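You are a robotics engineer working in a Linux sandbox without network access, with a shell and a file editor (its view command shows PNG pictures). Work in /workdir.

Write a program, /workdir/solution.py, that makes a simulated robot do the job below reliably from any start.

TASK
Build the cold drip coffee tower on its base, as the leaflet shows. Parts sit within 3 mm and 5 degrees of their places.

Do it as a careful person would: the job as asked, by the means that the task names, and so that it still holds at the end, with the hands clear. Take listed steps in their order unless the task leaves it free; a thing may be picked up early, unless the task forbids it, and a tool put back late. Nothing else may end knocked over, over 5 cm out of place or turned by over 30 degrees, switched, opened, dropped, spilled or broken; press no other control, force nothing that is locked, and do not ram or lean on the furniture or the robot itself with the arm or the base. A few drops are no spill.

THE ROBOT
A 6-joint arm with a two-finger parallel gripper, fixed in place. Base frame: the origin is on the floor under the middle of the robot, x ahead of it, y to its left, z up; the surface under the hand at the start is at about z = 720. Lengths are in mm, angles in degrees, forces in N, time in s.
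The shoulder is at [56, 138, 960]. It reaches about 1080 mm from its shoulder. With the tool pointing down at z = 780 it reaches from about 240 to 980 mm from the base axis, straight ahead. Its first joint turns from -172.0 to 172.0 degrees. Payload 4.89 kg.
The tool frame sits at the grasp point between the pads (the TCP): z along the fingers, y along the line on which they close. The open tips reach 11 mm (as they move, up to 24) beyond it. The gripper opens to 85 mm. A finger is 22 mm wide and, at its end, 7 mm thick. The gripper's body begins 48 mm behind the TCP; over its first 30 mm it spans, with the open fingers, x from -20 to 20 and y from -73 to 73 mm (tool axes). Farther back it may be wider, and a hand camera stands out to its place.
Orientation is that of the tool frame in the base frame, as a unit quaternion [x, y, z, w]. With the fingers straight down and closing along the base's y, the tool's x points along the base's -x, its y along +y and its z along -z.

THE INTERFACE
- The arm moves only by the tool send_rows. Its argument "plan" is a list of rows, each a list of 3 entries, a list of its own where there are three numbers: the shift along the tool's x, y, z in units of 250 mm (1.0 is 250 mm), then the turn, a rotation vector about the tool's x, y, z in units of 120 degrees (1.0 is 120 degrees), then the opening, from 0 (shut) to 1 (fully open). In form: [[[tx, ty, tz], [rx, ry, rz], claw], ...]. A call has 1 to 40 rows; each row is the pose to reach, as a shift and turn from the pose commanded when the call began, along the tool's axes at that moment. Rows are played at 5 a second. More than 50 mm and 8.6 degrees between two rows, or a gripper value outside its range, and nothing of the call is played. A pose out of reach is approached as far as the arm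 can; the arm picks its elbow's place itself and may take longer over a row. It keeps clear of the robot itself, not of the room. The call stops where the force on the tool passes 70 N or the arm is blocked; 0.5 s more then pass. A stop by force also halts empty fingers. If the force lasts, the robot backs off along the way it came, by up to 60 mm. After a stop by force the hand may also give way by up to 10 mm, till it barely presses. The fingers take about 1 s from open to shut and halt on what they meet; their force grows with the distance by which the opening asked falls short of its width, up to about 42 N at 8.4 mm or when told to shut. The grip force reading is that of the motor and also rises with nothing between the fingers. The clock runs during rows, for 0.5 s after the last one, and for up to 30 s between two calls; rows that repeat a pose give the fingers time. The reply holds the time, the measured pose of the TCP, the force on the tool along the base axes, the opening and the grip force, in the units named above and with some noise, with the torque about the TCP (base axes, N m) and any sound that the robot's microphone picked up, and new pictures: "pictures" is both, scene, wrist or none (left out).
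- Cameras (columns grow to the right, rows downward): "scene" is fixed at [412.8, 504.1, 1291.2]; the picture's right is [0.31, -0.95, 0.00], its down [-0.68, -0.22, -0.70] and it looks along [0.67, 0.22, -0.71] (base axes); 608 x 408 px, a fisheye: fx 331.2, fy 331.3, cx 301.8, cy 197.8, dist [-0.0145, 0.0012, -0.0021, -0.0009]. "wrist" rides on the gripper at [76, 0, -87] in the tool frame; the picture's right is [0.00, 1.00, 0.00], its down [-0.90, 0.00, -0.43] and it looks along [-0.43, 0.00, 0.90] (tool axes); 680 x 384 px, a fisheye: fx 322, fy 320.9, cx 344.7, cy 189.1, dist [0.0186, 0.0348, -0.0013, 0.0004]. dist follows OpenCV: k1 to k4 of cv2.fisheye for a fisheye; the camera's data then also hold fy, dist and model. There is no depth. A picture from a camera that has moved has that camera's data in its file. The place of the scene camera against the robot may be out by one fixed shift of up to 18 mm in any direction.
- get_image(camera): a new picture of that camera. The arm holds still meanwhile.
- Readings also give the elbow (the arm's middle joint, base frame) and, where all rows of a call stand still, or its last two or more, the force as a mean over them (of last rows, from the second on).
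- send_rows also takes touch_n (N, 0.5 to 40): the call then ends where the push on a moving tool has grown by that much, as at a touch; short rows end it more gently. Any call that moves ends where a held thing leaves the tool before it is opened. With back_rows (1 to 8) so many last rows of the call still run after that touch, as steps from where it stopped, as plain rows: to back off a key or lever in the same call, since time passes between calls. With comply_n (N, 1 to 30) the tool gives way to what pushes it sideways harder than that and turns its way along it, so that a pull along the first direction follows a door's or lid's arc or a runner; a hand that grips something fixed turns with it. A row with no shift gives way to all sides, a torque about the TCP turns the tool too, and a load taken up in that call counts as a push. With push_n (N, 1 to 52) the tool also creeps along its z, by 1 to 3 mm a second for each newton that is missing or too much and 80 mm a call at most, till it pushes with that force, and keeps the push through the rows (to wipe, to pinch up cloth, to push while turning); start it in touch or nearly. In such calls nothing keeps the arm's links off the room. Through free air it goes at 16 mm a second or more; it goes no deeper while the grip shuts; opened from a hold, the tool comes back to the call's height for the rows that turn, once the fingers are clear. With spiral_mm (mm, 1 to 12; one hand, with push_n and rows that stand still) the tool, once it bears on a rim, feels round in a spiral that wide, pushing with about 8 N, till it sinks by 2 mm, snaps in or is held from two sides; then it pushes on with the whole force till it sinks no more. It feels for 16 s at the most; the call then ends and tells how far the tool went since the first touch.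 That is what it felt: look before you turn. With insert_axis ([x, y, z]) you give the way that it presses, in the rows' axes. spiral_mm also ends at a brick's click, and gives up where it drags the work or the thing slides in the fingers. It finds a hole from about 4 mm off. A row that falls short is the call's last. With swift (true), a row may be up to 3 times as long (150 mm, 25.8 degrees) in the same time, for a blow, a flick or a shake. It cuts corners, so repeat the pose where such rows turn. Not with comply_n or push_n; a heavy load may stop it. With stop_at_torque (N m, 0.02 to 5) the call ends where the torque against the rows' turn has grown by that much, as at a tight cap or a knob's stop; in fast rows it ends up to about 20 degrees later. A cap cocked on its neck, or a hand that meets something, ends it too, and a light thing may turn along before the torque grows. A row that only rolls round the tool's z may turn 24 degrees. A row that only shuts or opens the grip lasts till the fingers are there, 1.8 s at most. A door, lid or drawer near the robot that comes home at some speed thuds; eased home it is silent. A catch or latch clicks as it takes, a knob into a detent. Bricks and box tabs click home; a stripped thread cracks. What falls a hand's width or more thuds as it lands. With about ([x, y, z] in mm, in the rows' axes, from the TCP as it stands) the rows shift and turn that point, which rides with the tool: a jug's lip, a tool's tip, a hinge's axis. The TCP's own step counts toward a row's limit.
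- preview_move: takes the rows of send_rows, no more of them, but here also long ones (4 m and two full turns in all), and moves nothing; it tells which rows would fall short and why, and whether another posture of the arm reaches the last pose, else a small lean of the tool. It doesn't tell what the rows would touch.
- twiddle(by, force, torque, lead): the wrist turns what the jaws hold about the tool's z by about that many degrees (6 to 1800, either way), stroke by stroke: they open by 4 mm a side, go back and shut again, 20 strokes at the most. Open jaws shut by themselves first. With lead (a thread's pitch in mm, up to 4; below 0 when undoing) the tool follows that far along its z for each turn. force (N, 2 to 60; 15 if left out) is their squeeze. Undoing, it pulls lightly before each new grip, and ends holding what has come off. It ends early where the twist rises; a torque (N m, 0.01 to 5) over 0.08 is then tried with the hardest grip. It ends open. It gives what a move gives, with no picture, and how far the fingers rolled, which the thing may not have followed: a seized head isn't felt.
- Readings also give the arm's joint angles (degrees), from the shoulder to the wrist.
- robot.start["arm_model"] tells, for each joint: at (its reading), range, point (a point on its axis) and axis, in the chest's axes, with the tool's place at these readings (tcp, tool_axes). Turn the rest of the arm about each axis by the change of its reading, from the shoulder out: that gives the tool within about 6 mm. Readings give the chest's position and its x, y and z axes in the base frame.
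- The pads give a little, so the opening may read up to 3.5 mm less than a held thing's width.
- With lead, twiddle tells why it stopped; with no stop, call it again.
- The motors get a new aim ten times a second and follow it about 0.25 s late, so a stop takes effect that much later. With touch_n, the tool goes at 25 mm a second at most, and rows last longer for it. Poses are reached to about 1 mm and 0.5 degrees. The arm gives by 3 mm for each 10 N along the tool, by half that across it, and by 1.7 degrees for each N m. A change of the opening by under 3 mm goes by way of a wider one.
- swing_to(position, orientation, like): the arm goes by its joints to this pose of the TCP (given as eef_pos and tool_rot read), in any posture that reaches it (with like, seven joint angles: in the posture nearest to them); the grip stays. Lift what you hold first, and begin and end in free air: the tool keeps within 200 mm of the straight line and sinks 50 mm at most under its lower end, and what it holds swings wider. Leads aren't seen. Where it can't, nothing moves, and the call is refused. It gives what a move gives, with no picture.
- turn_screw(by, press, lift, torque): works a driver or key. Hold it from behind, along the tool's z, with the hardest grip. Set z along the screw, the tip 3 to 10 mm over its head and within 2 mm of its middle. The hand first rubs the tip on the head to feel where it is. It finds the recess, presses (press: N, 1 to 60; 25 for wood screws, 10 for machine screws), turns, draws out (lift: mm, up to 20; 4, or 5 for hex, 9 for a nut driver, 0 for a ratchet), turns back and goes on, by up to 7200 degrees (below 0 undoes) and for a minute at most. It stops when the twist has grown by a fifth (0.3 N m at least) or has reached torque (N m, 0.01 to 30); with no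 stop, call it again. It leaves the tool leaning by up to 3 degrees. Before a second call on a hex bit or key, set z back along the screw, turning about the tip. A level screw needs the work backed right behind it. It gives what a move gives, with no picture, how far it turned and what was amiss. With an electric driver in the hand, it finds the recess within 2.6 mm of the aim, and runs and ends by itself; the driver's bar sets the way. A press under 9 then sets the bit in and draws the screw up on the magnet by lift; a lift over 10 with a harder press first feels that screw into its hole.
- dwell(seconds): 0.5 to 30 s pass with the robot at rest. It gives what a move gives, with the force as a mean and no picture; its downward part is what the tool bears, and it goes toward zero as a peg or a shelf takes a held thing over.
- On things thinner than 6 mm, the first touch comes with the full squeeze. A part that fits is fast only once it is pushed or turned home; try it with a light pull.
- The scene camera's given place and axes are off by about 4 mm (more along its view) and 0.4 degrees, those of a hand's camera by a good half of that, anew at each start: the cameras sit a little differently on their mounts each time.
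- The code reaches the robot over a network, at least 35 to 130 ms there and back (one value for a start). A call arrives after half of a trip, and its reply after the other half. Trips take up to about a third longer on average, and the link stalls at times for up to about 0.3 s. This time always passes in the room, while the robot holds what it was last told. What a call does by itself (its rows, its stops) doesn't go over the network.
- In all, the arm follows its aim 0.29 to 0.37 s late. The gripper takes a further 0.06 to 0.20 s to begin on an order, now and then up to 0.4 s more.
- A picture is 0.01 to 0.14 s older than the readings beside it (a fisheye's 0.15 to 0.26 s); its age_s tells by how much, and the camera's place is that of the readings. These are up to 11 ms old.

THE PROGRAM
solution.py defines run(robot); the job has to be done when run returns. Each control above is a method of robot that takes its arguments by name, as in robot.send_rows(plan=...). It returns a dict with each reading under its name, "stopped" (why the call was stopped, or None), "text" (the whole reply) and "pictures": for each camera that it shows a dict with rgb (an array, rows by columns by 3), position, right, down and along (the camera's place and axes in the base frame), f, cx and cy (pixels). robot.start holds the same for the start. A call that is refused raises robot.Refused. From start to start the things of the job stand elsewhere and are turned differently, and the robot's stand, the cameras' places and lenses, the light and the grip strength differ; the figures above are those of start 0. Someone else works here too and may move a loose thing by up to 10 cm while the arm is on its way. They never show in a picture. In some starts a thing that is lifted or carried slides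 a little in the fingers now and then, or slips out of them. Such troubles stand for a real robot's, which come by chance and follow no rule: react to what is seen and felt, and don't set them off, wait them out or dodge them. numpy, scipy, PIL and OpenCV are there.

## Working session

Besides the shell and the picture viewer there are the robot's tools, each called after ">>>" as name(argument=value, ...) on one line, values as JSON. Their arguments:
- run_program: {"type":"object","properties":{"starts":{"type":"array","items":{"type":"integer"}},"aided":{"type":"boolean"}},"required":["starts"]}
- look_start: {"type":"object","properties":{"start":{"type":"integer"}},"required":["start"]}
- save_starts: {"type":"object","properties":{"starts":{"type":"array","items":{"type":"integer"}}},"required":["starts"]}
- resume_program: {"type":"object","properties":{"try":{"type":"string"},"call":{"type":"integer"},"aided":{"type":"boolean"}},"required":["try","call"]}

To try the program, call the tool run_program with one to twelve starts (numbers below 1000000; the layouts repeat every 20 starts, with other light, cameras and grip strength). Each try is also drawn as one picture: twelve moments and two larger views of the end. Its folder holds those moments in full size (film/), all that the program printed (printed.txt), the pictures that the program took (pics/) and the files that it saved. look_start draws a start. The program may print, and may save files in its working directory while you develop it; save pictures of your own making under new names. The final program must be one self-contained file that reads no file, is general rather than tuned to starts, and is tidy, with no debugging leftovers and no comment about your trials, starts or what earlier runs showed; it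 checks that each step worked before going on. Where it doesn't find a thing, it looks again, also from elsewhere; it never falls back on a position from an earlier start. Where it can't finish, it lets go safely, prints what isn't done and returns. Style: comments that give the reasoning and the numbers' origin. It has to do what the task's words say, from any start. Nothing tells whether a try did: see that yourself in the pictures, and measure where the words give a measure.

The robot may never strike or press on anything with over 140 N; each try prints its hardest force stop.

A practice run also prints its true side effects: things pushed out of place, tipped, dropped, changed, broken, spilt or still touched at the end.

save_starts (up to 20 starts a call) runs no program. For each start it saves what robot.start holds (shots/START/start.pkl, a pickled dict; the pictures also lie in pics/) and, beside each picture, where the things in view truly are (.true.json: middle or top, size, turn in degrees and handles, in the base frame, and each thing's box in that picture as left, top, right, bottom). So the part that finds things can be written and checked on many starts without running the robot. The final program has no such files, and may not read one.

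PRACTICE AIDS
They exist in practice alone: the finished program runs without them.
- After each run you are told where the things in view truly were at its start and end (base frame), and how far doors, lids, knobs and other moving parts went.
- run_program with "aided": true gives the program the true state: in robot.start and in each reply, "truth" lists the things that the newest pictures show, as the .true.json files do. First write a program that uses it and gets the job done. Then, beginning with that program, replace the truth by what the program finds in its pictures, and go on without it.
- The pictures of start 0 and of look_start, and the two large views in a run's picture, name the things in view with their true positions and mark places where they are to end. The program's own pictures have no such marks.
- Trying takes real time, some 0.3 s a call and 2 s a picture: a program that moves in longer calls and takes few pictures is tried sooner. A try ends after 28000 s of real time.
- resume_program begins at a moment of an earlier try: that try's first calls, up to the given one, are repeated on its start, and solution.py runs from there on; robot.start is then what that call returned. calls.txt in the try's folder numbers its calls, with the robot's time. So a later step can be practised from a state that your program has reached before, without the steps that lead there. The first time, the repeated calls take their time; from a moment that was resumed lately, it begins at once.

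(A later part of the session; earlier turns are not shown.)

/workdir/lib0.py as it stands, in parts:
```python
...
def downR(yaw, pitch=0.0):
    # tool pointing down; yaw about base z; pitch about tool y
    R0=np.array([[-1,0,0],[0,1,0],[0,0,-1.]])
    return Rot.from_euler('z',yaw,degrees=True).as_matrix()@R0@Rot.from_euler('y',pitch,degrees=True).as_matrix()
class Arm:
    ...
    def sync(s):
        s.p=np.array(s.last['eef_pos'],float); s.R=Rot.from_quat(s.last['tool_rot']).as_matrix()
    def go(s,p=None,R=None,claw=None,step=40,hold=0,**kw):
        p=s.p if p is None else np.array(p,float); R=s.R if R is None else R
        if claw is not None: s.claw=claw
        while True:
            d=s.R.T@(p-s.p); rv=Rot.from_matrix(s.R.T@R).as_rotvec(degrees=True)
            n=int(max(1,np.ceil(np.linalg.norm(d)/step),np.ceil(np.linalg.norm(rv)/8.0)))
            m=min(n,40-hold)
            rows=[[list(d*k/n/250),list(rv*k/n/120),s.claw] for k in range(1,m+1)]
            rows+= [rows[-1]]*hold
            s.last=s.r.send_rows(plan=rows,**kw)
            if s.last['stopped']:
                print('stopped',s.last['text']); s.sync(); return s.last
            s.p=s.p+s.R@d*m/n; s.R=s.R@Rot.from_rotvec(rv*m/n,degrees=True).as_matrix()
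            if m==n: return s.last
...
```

>>> run_program(starts=[0], aided=true)

```text
start 0: the program ran to its end; ended at 45 s after 38 calls; force stops 0; side effects: none; picture: runs/002_start0/film.png
truly, at the start (base frame, mm): tower base middle [628.0, 375.0, 737.0], turned -37.0 degrees; pale post middle [415.0, 553.0, 786.0], turned -53.0 degrees; pale post middle [488.0, 544.0, 786.0], turned -53.0 degrees; pale post middle [498.0, 617.0, 786.0], turned -53.0 degrees; pale post middle [571.0, 607.0, 786.0], turned -53.0 degrees; holed deck middle [678.0, 532.0, 737.0], turned -44.0 degrees; dark post middle [447.0, 512.0, 786.0], turned -53.0 degrees; dark post middle [457.0, 585.0, 786.0], turned -53.0 degrees; dark post middle [529.0, 575.0, 786.0], turned -53.0 degrees; dark post middle [539.0, 648.0, 786.0], turned -53.0 degrees; holed deck middle [790.0, 423.0, 737.0], turned -44.0 degrees; catch glass middle [859.0, 235.0, 753.0], turned -143.0 degrees; cork ring middle [732.0, 255.0, 727.0], turned -16.0 degrees; coffee chamber middle [423.0, 340.0, 758.0], turned 53.0 degrees; drip spreader middle [562.0, 492.0, 740.0], turned 39.0 degrees; water reservoir middle [652.0, 153.0, 757.0], turned 75.0 degrees
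truly, at the end (base frame, mm): tower base middle [628.0, 375.0, 737.0], turned -37.0 degrees; pale post middle [415.0, 553.0, 786.0], turned -53.0 degrees; pale post middle [488.0, 544.0, 786.0], turned -53.0 degrees; pale post middle [498.0, 617.0, 786.0], turned -53.0 degrees; pale post middle [571.0, 607.0, 786.0], turned -53.0 degrees; holed deck middle [678.0, 532.0, 737.0], turned -44.0 degrees; dark post middle [447.0, 512.0, 786.0], turned -53.0 degrees; dark post middle [457.0, 585.0, 786.0], turned -53.0 degrees; dark post middle [529.0, 575.0, 786.0], turned -53.0 degrees; dark post middle [539.0, 648.0, 786.0], turned -53.0 degrees; holed deck middle [790.0, 423.0, 737.0], turned -44.0 degrees; catch glass middle [859.0, 235.0, 753.0], turned -143.0 degrees; cork ring middle [732.0, 255.0, 727.0], turned -16.0 degrees; coffee chamber middle [423.0, 340.0, 758.0], turned 53.0 degrees; drip spreader middle [562.0, 492.0, 740.0], turned 39.0 degrees; water reservoir middle [652.0, 153.0, 757.0], turned 75.0 degrees
 of: [190.0, -150.0]
chest position: [0.1, -0.1, 959.9]
chest axes: [[1.0, 0.0, 0.0], [0.0, 1.0, 0.0], [0.0, 0.0, 1.0]]
t: 6.2
eef_pos: [730.4, 470.1, 930.3]
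tool_rot: [-0.366, 0.88, 0.116, 0.278]
contact_force: [0.0, -1.0, -0.1]
torque: [0.02, -0.01, -0.01]
width: 85.1
grip_force: 0.0
joint angles: [21.6, 37.9, 0.0, 86.5, 157.2, 76.7, -19.5]
elbow: [301.3, 102.5, 1294.9]
joints allow a turn about the tool's z of: [190.0, -150.0]
chest position: [0.1, -0.1, 959.9]
chest axes: [[1.0, 0.0, 0.0], [0.0, 1.0, 0.0], [0.0, 0.0, 1.0]]
t: 7.9
eef_pos: [669.8, 550.1, 930.6]
tool_rot: [-0.366, 0.881, 0.116, 0.278]
contact_force: [0.1, -0.6, -1.0]
torque: [0.01, -0.01, -0.01]
width: 85.1
grip_force: 0.0
joint angles: [30.1, 38.2, 0.0, 86.2, 158.6, 81.4, -12.4]
elbow: [284.3, 138.0, 1294.2]
joints allow a turn about the tool's z of: [180.0, -160.0]
chest position: [0.1, -0.1, 959.9]
chest axes: [[1.0, 0.0001, 0.0], [-0.0001, 1.0, 0.0], [0.0, 0.0, 1.0]]
t: 9.9
eef_pos: [809.5, 409.6, 930.7]
tool_rot: [-0.366, 0.88, 0.116, 0.278]
contact_force: [0.4, -0.7, -0.1]
torque: [0.02, 0.02, 0.0]
width: 85.1
grip_force: 0.1
joint angles: [14.8, 42.2, 0.0, 78.2, 151.6, 73.0, -25.5]
elbow: [333.9, 79.1, 1275.3]
joints allow a turn about the tool's z of: [200.0, -150.0]
chest position: [0.1, -0.1, 959.9]
chest axes: [[1.0, -0.0002, 0.0], [0.0002, 1.0, 0.0], [0.0, 0.0, 1.0]]
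t: 12.0
eef_pos: [689.6, 540.7, 870.8]
tool_rot: [-0.366, 0.88, 0.116, 0.279]
contact_force: [0.1, 0.5, 0.2]
torque: [0.0, 0.0, -0.01]
width: 85.1
grip_force: 0.1
joint angles: [28.6, 44.0, 0.0, 86.1, 164.2, 80.5, -13.6]
elbow: [316.1, 147.3, 1265.8]
joints allow a turn about the tool's z of: [180.0, -160.0]
chest position: [0.1, -0.1, 959.9]
chest axes: [[1.0, 0.0001, 0.0], [-0.0001, 1.0, 0.0], [0.0, 0.0, 1.0]]
t: 14.8
eef_pos: [799.7, 431.8, 870.5]
tool_rot: [-0.366, 0.88, 0.117, 0.279]
contact_force: [0.1, -0.3, -0.4]
torque: [0.0, 0.0, -0.03]
width: 85.1
grip_force: 0.1
joint angles: [16.7, 47.0, 0.0, 79.7, 158.4, 74.1, -23.8]
elbow: [356.3, 93.9, 1252.2]
joints allow a turn about the tool's z of: [190.0, -150.0]
chest position: [0.1, -0.1, 959.9]
chest axes: [[1.0, 0.0, 0.0], [0.0, 1.0, 0.0], [0.0, 0.0, 1.0]]
[627.2, 375.0, 899.5] [628, 375, 900]
[690.9, 539.3, 879.6] [690, 540, 880]
[500.4, 580.1, 950.7] [500, 580, 950]
[400.0, 449.4, 899.8] [400, 450, 900]
[423.3, 339.4, 879.5] [423, 340, 880]
[650.3, 170.1, 879.2] [650, 170, 880]
[799.9, 249.0, 880.1] [800, 250, 880]
[480.2, 229.8, 880.3] [480, 230, 880]
```

```bash
cd /workdir; ls -R runs/002_start0 | head -80; head -c 2500 runs/002_start0/printed.txt | tail -c 1200; cat runs/002_start0/calls.txt | head -20
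```

```text
runs/002_start0:
a0.pkl
calls.txt
film
film.png
l0.pkl
l1.pkl
l2.pkl
l3.pkl
l4.pkl
l5.pkl
p0.pkl
p1.pkl
p2.pkl
p3.pkl
p4.pkl
p5.pkl
p6.pkl
p7.pkl
pics
printed.txt
solution.py

runs/002_start0/film:
00_0s.png
01_6s.png
02_6s.png
03_12s.png
04_18s.png
05_25s.png
06_25s.png
07_31s.png
08_38s.png
09_44s.png
10_44s.png
11_45s.png

runs/002_start0/pics:
000_scene.json
000_scene.png
000_wrist.json
000_wrist.png
002_wrist.json
002_wrist.png
004_wrist.json
004_wrist.png
007_wrist.json
007_wrist.png
009_wrist.json
009_wrist.png
011_wrist.json
011_wrist.png
014_wrist.json
014_wrist.png
016_wrist.json
016_wrist.png
020_wrist.json
020_wrist.png
023_wrist.json
023_wrist.png
027_wrist.json
027_wrist.png
030_wrist.json
030_wrist.png
034_wrist.json
034_wrist.png
038_wrist.json
038_wrist.png
041_wrist.json
041_wrist.png
045_wrist.json
045_wrist.png
9.0, 648.0, 786.0], 'size': [17.0, 17.0, 113.0], 'yaw': -53.0, 'tilt': 0, 'foot_top_z': [730.0, 843.0]}, {'name': 'holed deck', 'centre': [790.0, 423.0, 737.0], 'size': [125.0, 105.0, 10.0], 'yaw': -44.0, 'tilt': 0, 'foot_top_z': [732.0, 742.0]}, {'name': 'catch glass', 'centre': [859.0, 235.0, 753.0], 'size': [57.0, 57.0, 66.0], 'yaw': -143.0, 'tilt': 0, 'foot_top_z': [720.0, 786.0]}, {'name': 'cork ring', 'centre': [732.0, 255.0, 727.0], 'size': [59.0, 59.0, 15.0], 'yaw': -16.0, 'tilt': 0, 'foot_top_z': [720.0, 735.0]}, {'name': 'coffee chamber', 'centre': [423.0, 340.0, 758.0], 'size': [52.0, 52.0, 76.0], 'yaw': 53.0, 'tilt': 0, 'foot_top_z': [720.0, 796.0]}, {'name': 'drip spreader', 'centre': [562.0, 492.0, 740.0], 'size': [44.0, 44.0, 40.0], 'yaw': 39.0, 'tilt': 0, 'foot_top_z': [720.0, 760.0]}, {'name': 'water reservoir', 'centre': [652.0, 153.0, 757.0], 'size': [62.0, 62.0, 74.0], 'yaw': 75.0, 'tilt': 0, 'foot_top_z': [720.0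, 794.0]}]
t: 2.2
eef_pos: [520.6, 330.7, 1049.7]
tool_rot: [-0.383, 0.924, -0.002, -0.001]
contact_force: [-0.6, -0.3, 0.2]
torque: [-0.03, 0.01, 0.0]
width: 85.1
grip_force: 0.0
joint angles: [22.1, 9.4, 0.0, 93.4, 102.7, 90.2, -23.0]
elbow: [122.2, 331 2.2 s send_rows
2 2.4 s get_image
3 4.6 s send_rows
4 4.8 s get_image
5 6.2 s send_rows
6 6.3 s get_image
7 7.9 s send_rows
8 8.0 s get_image
9 9.9 s send_rows
10 10.1 s get_image
11 12.0 s send_rows
12 12.1 s get_image
13 14.8 s send_rows
14 14.9 s get_image
15 17.7 s send_rows
16 19.1 s send_rows
17 19.2 s get_image
18 21.1 s send_rows
19 22.5 s send_rows
20 22.6 s get_image
```

View /workdir/runs/002_start0/film.png

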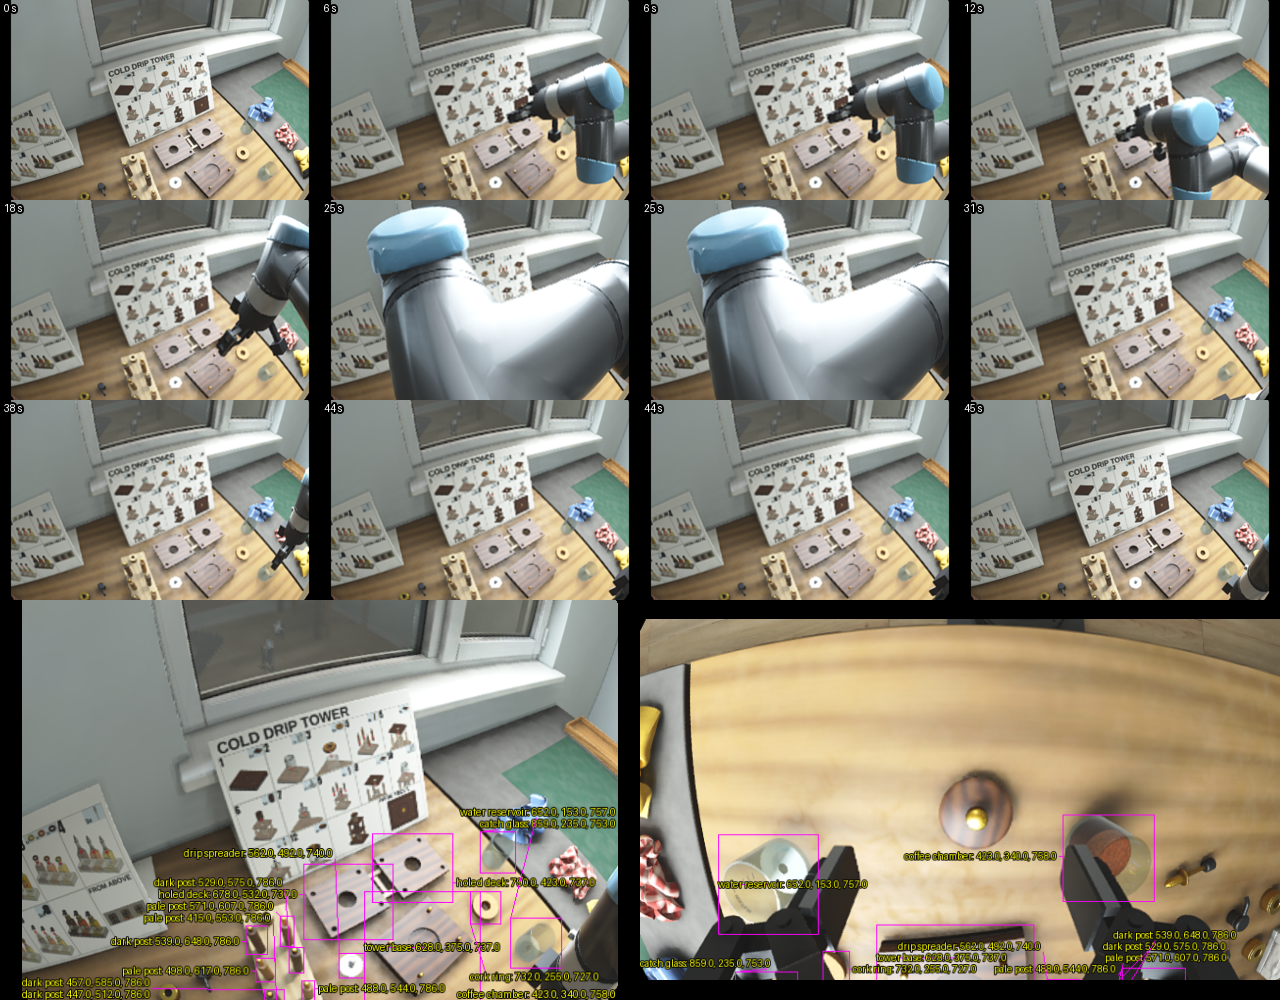

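```bash
cd /workdir; cat > mont.py <<'E'
import sys,pickle
from PIL import Image
def load(f):
    if f.endswith('.pkl'):
        r=pickle.load(open(f,'rb')); return Image.fromarray(r['pictures']['wrist']['rgb'])
    return Image.open(f).convert('RGB')
out=sys.argv[1]; cols=int(sys.argv[2]); sc=float(sys.argv[3]); rot=int(sys.argv[4])
ims=[load(f).rotate(rot,expand=True) for f in sys.argv[5:]]
ims=[i.resize((int(i.width*sc),int(i.height*sc)),Image.LANCZOS) for i in ims]
w=max(i.width for i in ims);h=max(i.height for i in ims)
W=Image.new('RGB',(w*cols,h*((len(ims)+cols-1)//cols)))
for k,i in enumerate(ims): W.paste(i,((k%cols)*w,(k//cols)*h))
W.save(out)
E
R=runs/002_start0; python3 mont.py v/a.png 2 1 180 $R/a0.pkl $R/l?.pkl;  python3 mont.py v/b.png 2 1 180 $R/p?.pkl
```

```text
(no output)
```

View /workdir/v/a.png

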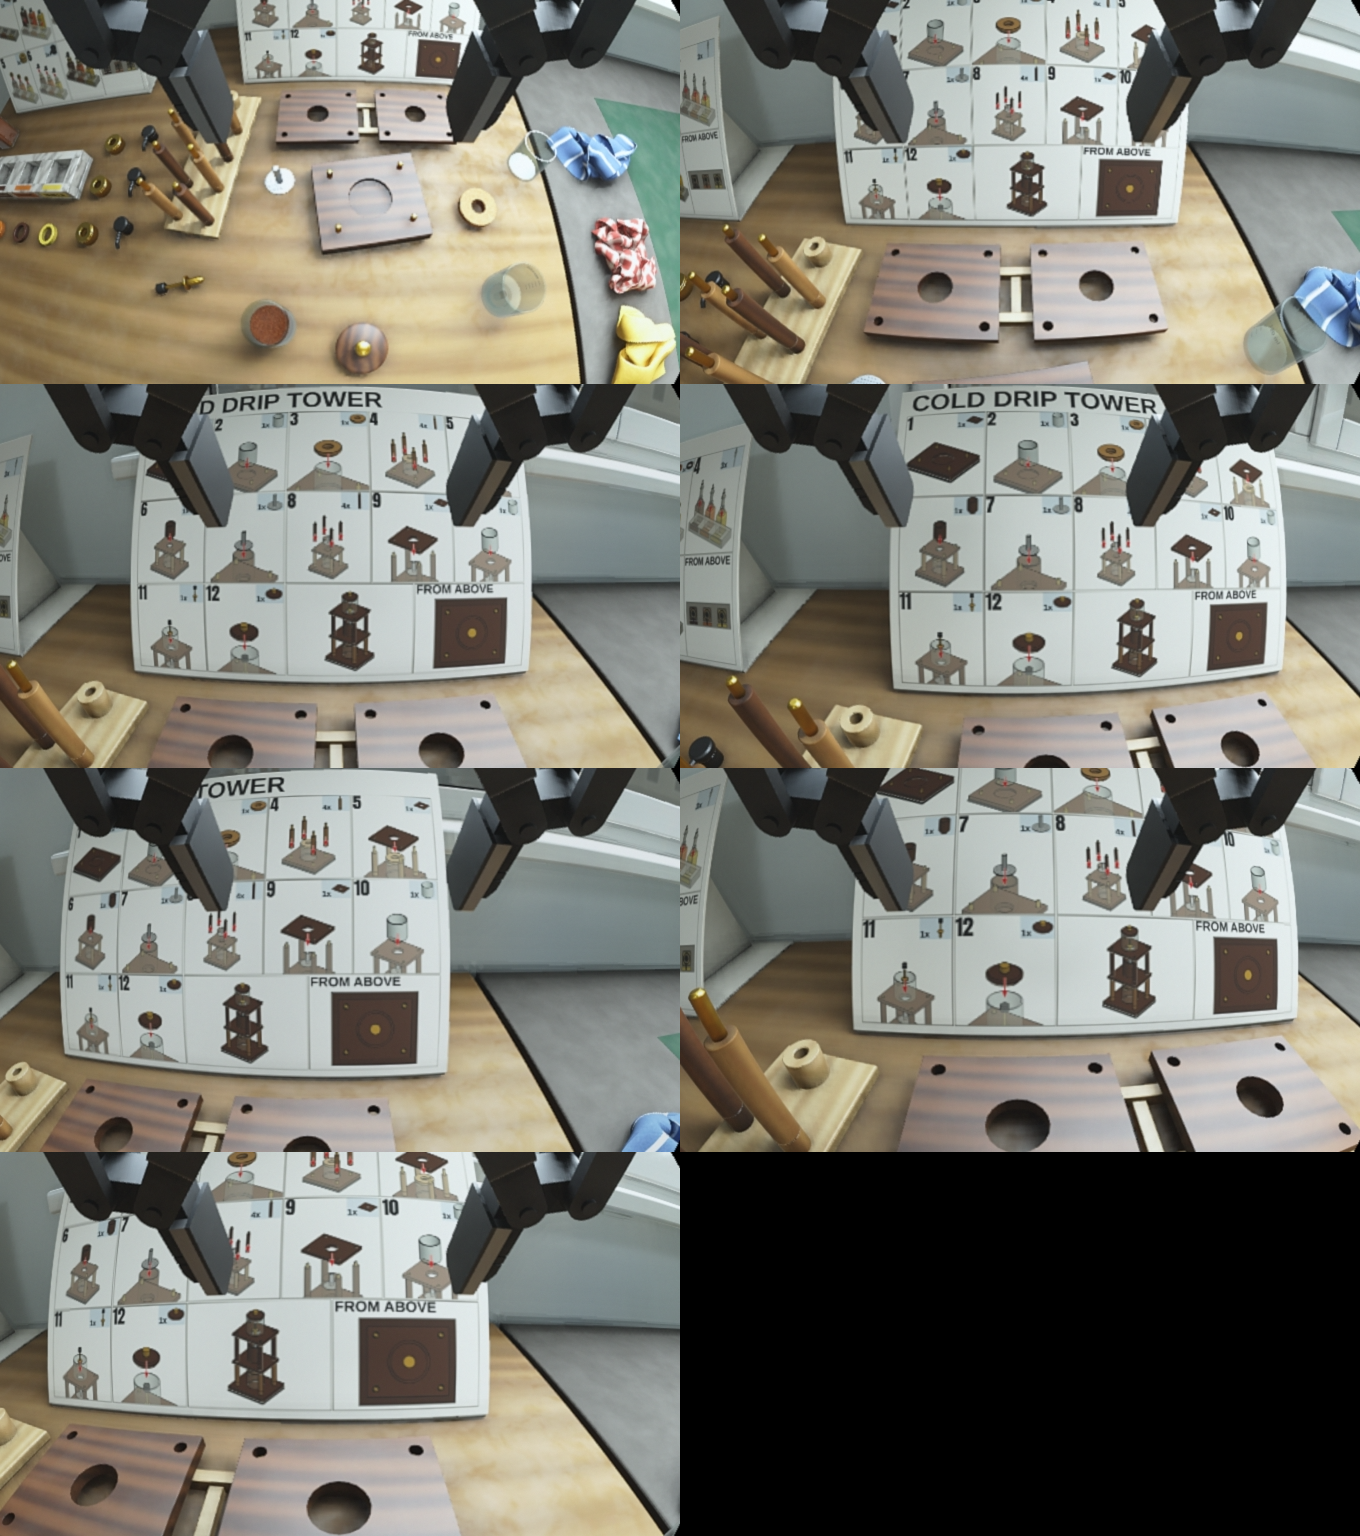

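View /workdir/v/b.png

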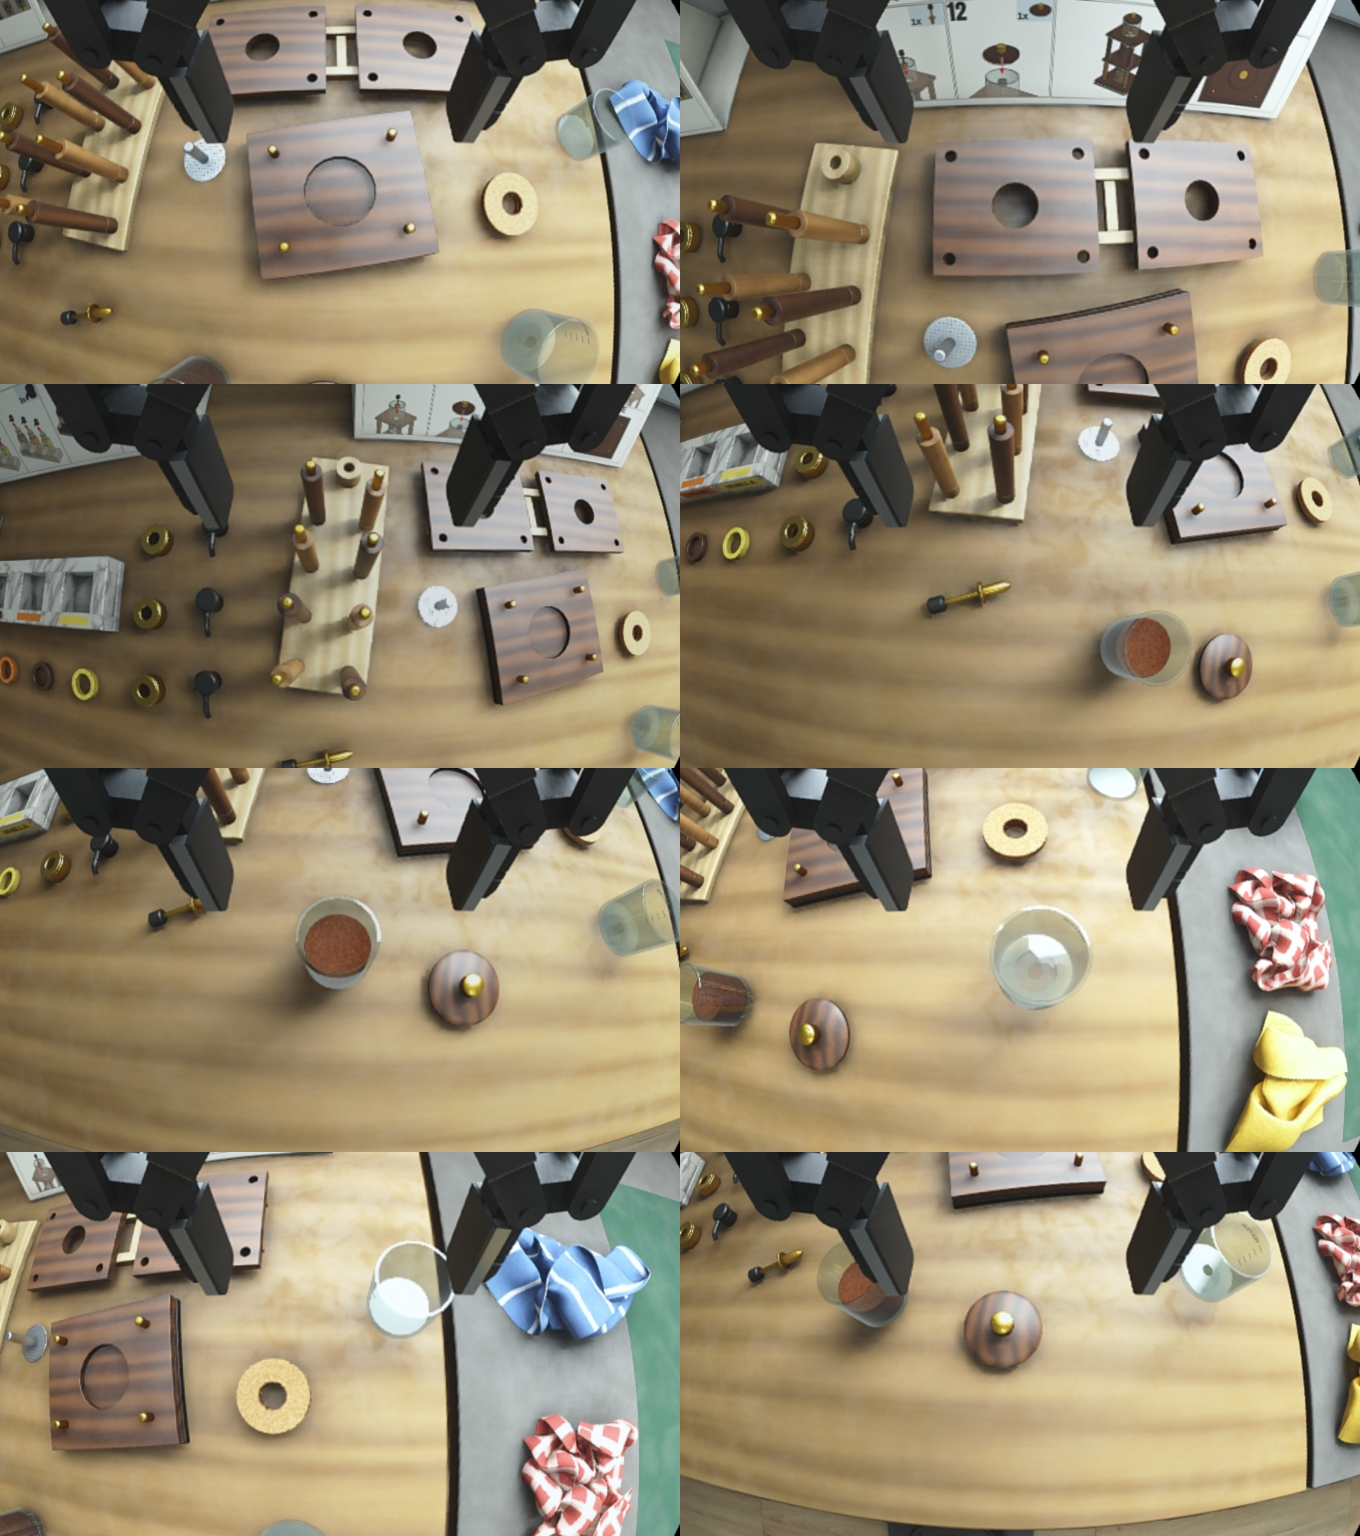

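```bash
cd /workdir; cat > geo.py <<'E'
import numpy as np, pickle, cv2
from scipy.spatial.transform import Rotation as Rot
class Cam:
    def __init__(s,r):
        if isinstance(r,str): r=pickle.load(open(r,'rb'))
        s.r=r; p=r['pictures']['wrist']; s.rgb=p['rgb']; s.pos=np.array(p['position'],float)
        s.R=np.array([p['right'],p['down'],p['along']],float).T
        s.f=np.array([p['f'],p['fy']]); s.c=np.array([p['cx'],p['cy']]); s.k=np.array(p['dist'])
        s.tp=np.array(r['eef_pos']); s.tR=Rot.from_quat(r['tool_rot']).as_matrix()
    def proj(s,P):
        q=(np.asarray(P,float)-s.pos)@s.R
        r=np.hypot(q[...,0],q[...,1])+1e-9; t=np.arctan2(r,q[...,2]); t2=t*t
        td=t*(1+t2*(s.k[0]+t2*(s.k[1]+t2*(s.k[2]+t2*s.k[3]))))
        return q[...,:2]*(td/r)[...,None]*s.f+s.c
    def ray(s,uv):
        m=(np.asarray(uv,float)-s.c)/s.f; td=np.linalg.norm(m,axis=-1)+1e-9; t=td.copy()
        for _ in range(12):
            t2=t*t; t=td/(1+t2*(s.k[0]+t2*(s.k[1]+t2*(s.k[2]+t2*s.k[3]))))
        return np.concatenate([m*(np.sin(t)/td)[...,None],np.cos(t)[...,None]],-1)@s.R.T
    def onz(s,uv,z):
        d=s.ray(uv); return s.pos+d*((z-s.pos[2])/d[...,2])[...,None]
    def plane(s,o,ex,ey,w,h,res):
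        a=np.arange(-w/2,w/2,res); b=np.arange(h/2,-h/2,-res)
        P=np.asarray(o,float)+a[None,:,None]*np.asarray(ex,float)+b[:,None,None]*np.asarray(ey,float)
        uv=s.proj(P).astype(np.float32)
        return cv2.remap(s.rgb,uv[...,0],uv[...,1],cv2.INTER_CUBIC)
def grid(im,w,h,res,step=10,z0=0):
    im=im.copy()
    for a in np.arange(-(w//2//step)*step,w/2,step):
        x=int((a+w/2)/res); im[::4,min(x,im.shape[1]-1)]=(0,255,255); cv2.putText(im,f'{a:.0f}',(x+1,10),0,0.35,(255,0,255),1)
    for b in np.arange(-(h//2//step)*step,h/2,step):
        y=int((h/2-b)/res); im[min(y,im.shape[0]-1),::4]=(0,255,255); cv2.putText(im,f'{b+z0:.0f}',(0,y-1),0,0.35,(255,0,255),1)
    return im
E
python3 - <<'E'
from geo import *
import numpy as np
R='runs/002_start0/'
def un(uv): return np.array([679-uv[0],383-uv[1]])
c=Cam(R+'p3.pkl'); print('valve',c.onz(un([935-680,604-384]),727),c.onz(un([1011-680,586-384]),724))
c=Cam(R+'p7.pkl'); print('lid',c.onz(un([1003-680,1330-1152]),732))
c=Cam(R+'p1.pkl'); print('holder',c.onz(un([838-680,163]),748))
print('leaflet foot',c.onz(un([915-680,105]),720),c.onz(un([1278-680,117]),720))
print(c.tR.T@(c.pos-c.tp), c.tR.T@c.R)
for f in ['a0','l0','p0','p3']:
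    c=Cam(R+f+'.pkl');print(c.tR.T@(c.pos-c.tp), Rot.from_matrix(c.tR.T@c.R).as_euler('xyz',degrees=True), c.r['tool_rot'], c.r['pictures']['wrist']['age_s'])
print(c.r.keys())
E
```

```text
Traceback (most recent call last):
  File "<stdin>", line 5, in <module>
  File "/workdir/geo.py", line 9, in __init__
    s.tp=np.array(r['eef_pos']); s.tR=Rot.from_quat(r['tool_rot']).as_matrix()
                  ~^^^^^^^^^^^
KeyError: 'eef_pos'
```

```bash
cd /workdir; python3 - <<'E'
import pickle
r=pickle.load(open('runs/002_start0/p3.pkl','rb'))
print({k:(v if k not in('pictures','truth') else '..') for k,v in r.items()}); print({k:v for k,v in r['pictures']['wrist'].items() if k!='rgb'})
E
sed -i "s/        s.tp=np.array(r\['eef_pos'\])/        if 'eef_pos' in r: s.tp=np.array(r['eef_pos'])/" geo.py
python3 - <<'E'
from geo import *
import numpy as np
R='runs/002_start0/'
def un(uv): return np.array([679-uv[0],383-uv[1]])
c=Cam(R+'p3.pkl'); print('valve',c.onz(un([935-680,604-384]),727),c.onz(un([1011-680,586-384]),724))
c=Cam(R+'p7.pkl'); print('lid',c.onz(un([1003-680,1330-1152]),732))
c=Cam(R+'p1.pkl'); print('holder',c.onz(un([838-680,163]),748))
print('leaflet foot',c.onz(un([915-680,105]),720),c.onz(un([1278-680,117]),720))
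for s in range(20):
    c=Cam(f'shots/{s}/start.pkl');print(np.round(c.tR.T@(c.pos-c.tp),1), np.round(Rot.from_matrix(c.tR.T@c.R).as_euler('xyz',degrees=True),2), c.f,c.c,c.k, c.rgb.shape,c.r['pictures']['wrist']['age_s'], np.round(c.r['pictures']['scene']['position']))
E
```

```text
{'stopped': None, 'text': 'taken', 'taken': '', 'truth': '..', 'pictures': '..'}
{'position': array([ 365. ,  413. , 1002.8]), 'right': array([-0.7049,  0.7093,  0.0015]), 'down': array([0.6975, 0.6929, 0.1827]), 'along': array([ 0.1286,  0.1299, -0.9832]), 'f': 322.0, 'cx': 344.7, 'cy': 189.1, 'fy': 320.9, 'dist': array([ 0.0186,  0.0348, -0.0013,  0.0004]), 'model': 'fisheye', 'age_s': 0.182}
valve [335.51600378 482.30202205 727.        ] [394.28681316 446.77812967 724.        ]
lid [480.47395877 242.41914101 732.        ]
holder [600.97733233 657.89500544 748.        ]
leaflet foot [684.76891268 663.00198423 720.        ] [960.14453676 390.44682149 720.        ]
[ 74.7  -0.7 -86.3] [-2.542e+01  1.000e-02  8.998e+01] [322.  320.9] [344.7 189.1] [ 0.0186  0.0348 -0.0013  0.0004] (384, 680, 3) 0.173 [ 413.  504. 1291.]
[ 75.3  -1.1 -86.1] [-2.547e+01  1.000e-02  9.004e+01] [322.  320.9] [344.7 189.1] [ 0.0186  0.0348 -0.0013  0.0004] (384, 680, 3) 0.194 [ 238.  501. 1457.]
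[ 74.9   0.  -86.2] [-25.43  -0.    89.96] [322.  320.9] [344.7 189.1] [ 0.0186  0.0348 -0.0013  0.0004] (384, 680, 3) 0.205 [ 214.  637. 1292.]
[ 76.6  -0.9 -86. ] [-25.49  -0.    89.98] [322.  320.9] [344.7 189.1] [ 0.0186  0.0348 -0.0013  0.0004] (384, 680, 3) 0.216 [ 418. -494. 1301.]
[ 76.7   0.1 -86.1] [-2.539e+01 -3.000e-02  9.000e+01] [322.  320.9] [344.7 189.1] [ 0.0186  0.0348 -0.0013  0.0004] (384, 680, 3) 0.182 [  64.  502. 1452.]
[ 77.1   0.6 -85.7] [-2.552e+01  2.000e-02  8.991e+01] [322.  320.9] [344.7 189.1] [ 0.0186  0.0348 -0.0013  0.0004] (384, 680, 3) 0.2 [ 390.  494. 1450.]
[ 76.8  -0.  -86. ] [-25.55  -0.    90.05] [322.  320.9] [344.7 189.1] [ 0.0186  0.0348 -0.0013  0.0004] (384, 680, 3) 0.212 [ 219. -489. 1289.]
[ 76.7   0.1 -86.4] [-2.551e+01  1.000e-02  9.003e+01] [322.  320.9] [344.7 189.1] [ 0.0186  0.0348 -0.0013  0.0004] (384, 680, 3) 0.234 [  56.  490. 1290.]
[ 75.9   1.5 -85.9] [-2.549e+01  4.000e-02  9.005e+01] [322.  320.9] [344.7 189.1] [ 0.0186  0.0348 -0.0013  0.0004] (384, 680, 3) 0.226 [ 236. -493. 1298.]
[ 75.8   1.1 -86. ] [-2.558e+01 -1.000e-02  8.989e+01] [322.  320.9] [344.7 189.1] [ 0.0186  0.0348 -0.0013  0.0004] (384, 680, 3) 0.228 [  63. -497. 1452.]
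[ 76.5  -1.1 -85.9] [-2.554e+01  2.000e-02  9.003e+01] [322.  320.9] [344.7 189.1] [ 0.0186  0.0348 -0.0013  0.0004] (384, 680, 3) 0.255 [ 406.  634. 1297.]
[ 74.6   0.7 -86. ] [-2.549e+01 -3.000e-02  8.998e+01] [322.  320.9] [344.7 189.1] [ 0.0186  0.0348 -0.0013  0.0004] (384, 680, 3) 0.178 [ 414.  498. 1292.]
[ 75.    0.8 -86. ] [-2.557e+01 -2.000e-02  9.004e+01] [322.  320.9] [344.7 189.1] [ 0.0186  0.0348 -0.0013  0.0004] (384, 680, 3) 0.198 [ 402.  634. 1455.]
[ 76.7  -1.1 -85.6] [-2.550e+01 -4.000e-02  8.999e+01] [322.  320.9] [344.7 189.1] [ 0.0186  0.0348 -0.0013  0.0004] (384, 680, 3) 0.233 [ 394.  487. 1452.]
[ 75.2   1.  -86.3] [-25.55  -0.14  89.91] [322.  320.9] [344.7 189.1] [ 0.0186  0.0348 -0.0013  0.0004] (384, 680, 3) 0.23 [ 220.  508. 1448.]
[ 74.9   0.7 -86. ] [-2.54e+01 -1.00e-02  9.00e+01] [322.  320.9] [344.7 189.1] [ 0.0186  0.0348 -0.0013  0.0004] (384, 680, 3) 0.224 [ 216.  643. 1448.]
[ 75.7   1.6 -86.1] [-2.555e+01 -5.000e-02  9.001e+01] [322.  320.9] [344.7 189.1] [ 0.0186  0.0348 -0.0013  0.0004] (384, 680, 3) 0.243 [ 234.  492. 1455.]
[ 75.5  -1.3 -85.9] [-2.544e+01  5.000e-02  8.989e+01] [322.  320.9] [344.7 189.1] [ 0.0186  0.0348 -0.0013  0.0004] (384, 680, 3) 0.192 [ 234.  487. 1303.]
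[ 76.8   1.  -85.9] [-2.556e+01  1.000e-02  9.002e+01] [322.  320.9] [344.7 189.1] [ 0.0186  0.0348 -0.0013  0.0004] (384, 680, 3) 0.188 [ 390. -489. 1452.]
[ 76.5  -0.6 -85.9] [-25.49  -0.    90.05] [322.  320.9] [344.7 189.1] [ 0.0186  0.0348 -0.0013  0.0004] (384, 680, 3) 0.211 [ 229.  502. 1289.]
```

```bash
cd /workdir; cat >> lib0.py <<'E'
    def shot(s,name):
        r=s.go(hold=1,pictures='wrist')
        pickle.dump(r,open(f'{name}.pkl','wb')); return r
    def look(s,name,target,dist,yaw,pitch,off=15,safe=None):
        # camera at dist from target; target seen 'off' degrees from picture middle away from fingers
        R=downR(yaw,pitch)
        a=np.radians(25.5-off); d=R@np.array([-np.sin(a),0,np.cos(a)])
        p=np.array(target,float)-d*dist-R@np.array([76,0,-87.])
        if safe is not None:
            if s.p[2]<safe: s.go([s.p[0],s.p[1],safe])
            s.go([p[0],p[1],max(safe,p[2])],R)
        r=s.go(p,R,hold=1)
        print(name,np.round(p),r['eef_pos'],r['joint angles'])
        return s.shot(name)
E
cat lib0.py > solution.py; cat >> solution.py <<'E'
def run(robot):
    a=Arm(robot)
    a.go([520,330,1050],downR(45),hold=1)
    k=0
    for yaw,pitch,dist in [(45,10,230),(0,10,230),(-45,10,230),(-100,10,230),(-45,30,250),(45,30,250),(45,-20,260),(100,10,240),(150,10,240),(100,-15,330),(45,10,400),(0,-15,300)]:
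        a.look(f'c{k:02d}',[628,375,740],dist,yaw,pitch,off=8,safe=930); k+=1
    # leaflet
    u=np.array([1,-1,0])/2**.5; v=np.array([1,1,0])/2**.5
    for i,(du,h) in enumerate([(-110,50),(0,50),(110,50),(110,130),(0,130),(-110,130),(-110,200),(0,200),(110,200)]):
        t=np.array([822,527,720])+u*du+v*h*0.55+[0,0,h*0.83]
        a.look(f'l{i}',t,190,45,-25 if h>60 else -15,off=8)
    a.look('valve0',[365,465,725],150,45,10,safe=930)
    a.look('valve1',[365,465,725],170,60,-35,safe=900)
    a.look('valve2',[365,465,725],150,-30,10,safe=930)
    a.look('holder0',[601,658,740],230,90,-10,safe=930)
    a.look('lid0',[480,242,730],160,45,10,safe=930)
    a.look('lid1',[480,242,730],200,10,-45,safe=900)
    a.look('res0',[652,153,750],190,10,10,safe=900)
    a.look('res1',[652,153,750],200,10,-45,safe=900)
    a.look('cork0',[732,255,730],170,45,10,safe=930)
    a.look('cork1',[732,255,730],240,45,-35,safe=930)
    a.look('glass0',[859,235,750],190,10,10,safe=930)
    a.look('glass1',[859,235,750],220,10,-35,safe=930)
    a.look('cham0',[423,340,750],190,45,10,safe=930)
    a.look('cham1',[423,340,750],200,45,-40,safe=930)
    a.look('spr0',[562,492,730],190,45,10,safe=930)
    a.look('spr1',[562,492,730],230,50,-35,safe=930)
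    a.look('post0',[430,530,790],220,50,-45,safe=950)
    a.look('post1',[430,530,790],220,20,-45,safe=950)
    a.look('deck0',[678,532,740],180,45,10,safe=950)
    a.look('deck1',[734,478,740],230,45,-35,safe=950)
    a.look('base1',[628,375,740],210,53,-35,safe=950)
E
```

```text
(no output)
```

>>> run_program(starts=[0])

```text
start 0: the program ran to its end; ended at 230 s after 147 calls; force stops 0; side effects: none; picture: runs/003_start0/film.png
truly, at the start (base frame, mm): tower base middle [628.0, 375.0, 737.0], turned -37.0 degrees; pale post middle [415.0, 553.0, 786.0], turned -53.0 degrees; pale post middle [488.0, 544.0, 786.0], turned -53.0 degrees; pale post middle [498.0, 617.0, 786.0], turned -53.0 degrees; pale post middle [571.0, 607.0, 786.0], turned -53.0 degrees; holed deck middle [678.0, 532.0, 737.0], turned -44.0 degrees; dark post middle [447.0, 512.0, 786.0], turned -53.0 degrees; dark post middle [457.0, 585.0, 786.0], turned -53.0 degrees; dark post middle [529.0, 575.0, 786.0], turned -53.0 degrees; dark post middle [539.0, 648.0, 786.0], turned -53.0 degrees; holed deck middle [790.0, 423.0, 737.0], turned -44.0 degrees; catch glass middle [859.0, 235.0, 753.0], turned -143.0 degrees; cork ring middle [732.0, 255.0, 727.0], turned -16.0 degrees; coffee chamber middle [423.0, 340.0, 758.0], turned 53.0 degrees; drip spreader middle [562.0, 492.0, 740.0], turned 39.0 degrees; water reservoir middle [652.0, 153.0, 757.0], turned 75.0 degrees
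truly, at the end (base frame, mm): tower base middle [628.0, 375.0, 737.0], turned -37.0 degrees; pale post middle [415.0, 553.0, 786.0], turned -53.0 degrees; pale post middle [488.0, 544.0, 786.0], turned -53.0 degrees; pale post middle [498.0, 617.0, 786.0], turned -53.0 degrees; pale post middle [571.0, 607.0, 786.0], turned -53.0 degrees; holed deck middle [678.0, 532.0, 737.0], turned -44.0 degrees; dark post middle [447.0, 512.0, 786.0], turned -53.0 degrees; dark post middle [457.0, 585.0, 786.0], turned -53.0 degrees; dark post middle [529.0, 575.0, 786.0], turned -53.0 degrees; dark post middle [539.0, 648.0, 786.0], turned -53.0 degrees; holed deck middle [790.0, 423.0, 737.0], turned -44.0 degrees; catch glass middle [859.0, 235.0, 753.0], turned -143.0 degrees; cork ring middle [732.0, 255.0, 727.0], turned -16.0 degrees; coffee chamber middle [421.0, 339.0, 758.0], turned 53.0 degrees; drip spreader middle [562.0, 492.0, 740.0], turned 39.0 degrees; water reservoir middle [652.0, 153.0, 757.0], turned 75.0 degrees
, 66.9, 0.0, 32.1, 113.4, 84.9, -19.0]
l2 [915. 464. 857.] [914.9, 463.8, 857.2] [18.9, 76.5, 0.0, 12.5, 102.7, 83.3, -25.4]
l3 [934. 484. 921.] [934.1, 485.5, 921.4] [18.7, 74.2, 0.0, 11.8, 108.5, 79.1, -24.2]
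l4 [856. 561. 921.] [857.9, 560.7, 921.4] [25.1, 64.4, 0.0, 31.8, 119.7, 81.6, -18.2]
l5 [779. 639. 921.] [778.2, 639.4, 921.4] [32.3, 61.1, 0.0, 38.6, 124.0, 84.6, -11.6]
l6 [806. 667. 979.] [803.8, 664.4, 974.6] [32.8, 75.8, 0.0, 1.2, 101.5, 84.8, -11.2]
l7 [884. 589. 979.] [836.3, 627.1, 975.0] [29.6, 75.8, 0.0, 1.1, 101.5, 83.5, -14.0]
l8 [962. 511. 979.] [851.8, 609.1, 974.6] [28.2, 74.4, 0.0, 4.4, 103.7, 83.0, -15.4]
valve0 [406. 506. 776.] [298.5, 607.0, 766.1] [56.0, 41.4, 0.0, 89.8, 122.1, 88.3, 11.0]
valve1 [360. 457. 816.] [252.0, 557.1, 805.5] [57.4, 32.8, 0.0, 129.3, 197.7, 88.9, -2.3]
valve2 [416. 436. 776.] [307.6, 536.7, 766.9] [48.1, 32.8, 0.0, 109.3, 140.7, 80.5, 77.9]
holder0 [601. 667. 883.] [493.1, 766.7, 876.5] [50.0, 55.9, 0.0, 48.7, 113.0, 83.6, -39.7]
lid0 [521. 283. 791.] [420.4, 386.2, 796.8] [34.3, 26.2, 0.0, 112.0, 130.5, 94.2, -10.7]
lid1 [431. 233. 836.] [322.1, 333.5, 823.9] [48.1, 31.7, 0.0, 150.5, 221.3, 116.1, 29.0]
res0 [709. 163. 841.] [600.6, 262.7, 831.5] [12.7, 30.5, 0.0, 97.1, 118.2, 89.1, 2.5]
res1 [603. 144. 856.] [494.1, 243.7, 844.1] [15.6, 28.8, 0.0, 145.8, 220.1, 93.9, 4.0]
cork0 [773. 296. 801.] [666.2, 395.8, 792.8] [23.6, 47.7, 0.0, 72.8, 111.7, 93.3, -21.0]
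cork1 [690. 213. 871.] [582.0, 313.1, 861.2] [10.4, 24.1, 0.0, 126.2, 180.6, 70.8, -29.3]
glass0 [916. 245. 841.] [808.1, 344.2, 834.7] [15.0, 60.1, 0.0, 42.1, 93.0, 89.0, 5.0]
glass1 [815. 227. 877.] [706.5, 327.7, 868.8] [17.6, 34.9, 0.0, 105.3, 175.5, 94.2, 6.2]
cham0 [464. 381. 841.] [356.0, 480.5, 831.3] [44.6, 26.5, 0.0, 103.9, 121.2, 90.0, -0.1]
cham1 [395. 312. 859.] [285.7, 410.3, 848.5] [44.5, 21.8, 0.0, 149.8, 212.3, 89.9, -0.3]
spr0 [603. 533. 821.] [494.3, 632.8, 813.2] [45.5, 52.1, 0.0, 60.8, 103.5, 90.0, 0.6]
spr1 [529. 452. 864.] [420.1, 552.0, 854.1] [43.9, 30.4, 0.0, 118.0, 183.8, 86.7, -5.0]
post0 [388. 479. 907.] [278.4, 578.6, 896.7] [59.6, 26.0, 0.0, 126.3, 197.6, 97.0, 6.8]
post1 [368. 507. 907.] [258.8, 607.0, 896.6] [72.1, 30.3, 0.0, 113.3, 175.9, 124.4, 42.1]
deck0 [719. 573. 821.] [604.0, 671.9, 815.7] [42.2, 69.0, 0.0, 27.5, 89.1, 90.5, -2.0]
deck1 [697. 441. 874.] [578.0, 540.2, 862.3] [33.9, 37.5, 0.0, 103.3, 178.0, 84.1, -8.4]
base1 [605. 345. 860.] [486.0, 444.3, 842.7] [27.9, 28.5, 0.0, 126.6, 190.1, 75.9, -20.2]
```

```bash
cd /workdir; R=runs/003_start0; python3 mont.py v/a.png 2 1 180 $R/l[0-5].pkl; cp solution.py sol_old.py
python3 - <<'E'
s=open('lib0.py').read()
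s=s.replace("""        while True:
            d=""","""        while True:
            s.sync()
            d=""").replace("""        r=s.go(hold=1,pictures='wrist')""","""        r=s.r.send_rows(plan=[[[0,0,0],[0,0,0],s.claw]],pictures='wrist'); s.last=r""").replace("print(name,np.round(p),r['eef_pos'],r['joint angles'])","print(name,np.round(np.array(r['eef_pos'])-p,1))")
open('lib0.py','w').write(s)
t=open('sol_old.py').read(); t=t[t.index("    a.look('valve0'"):]
open('solution.py','w').write(s+"def run(robot):\n    a=Arm(robot)\n    a.go([520,330,1050],downR(45),hold=1)\n"+t)
E
```

```text
(no output)
```

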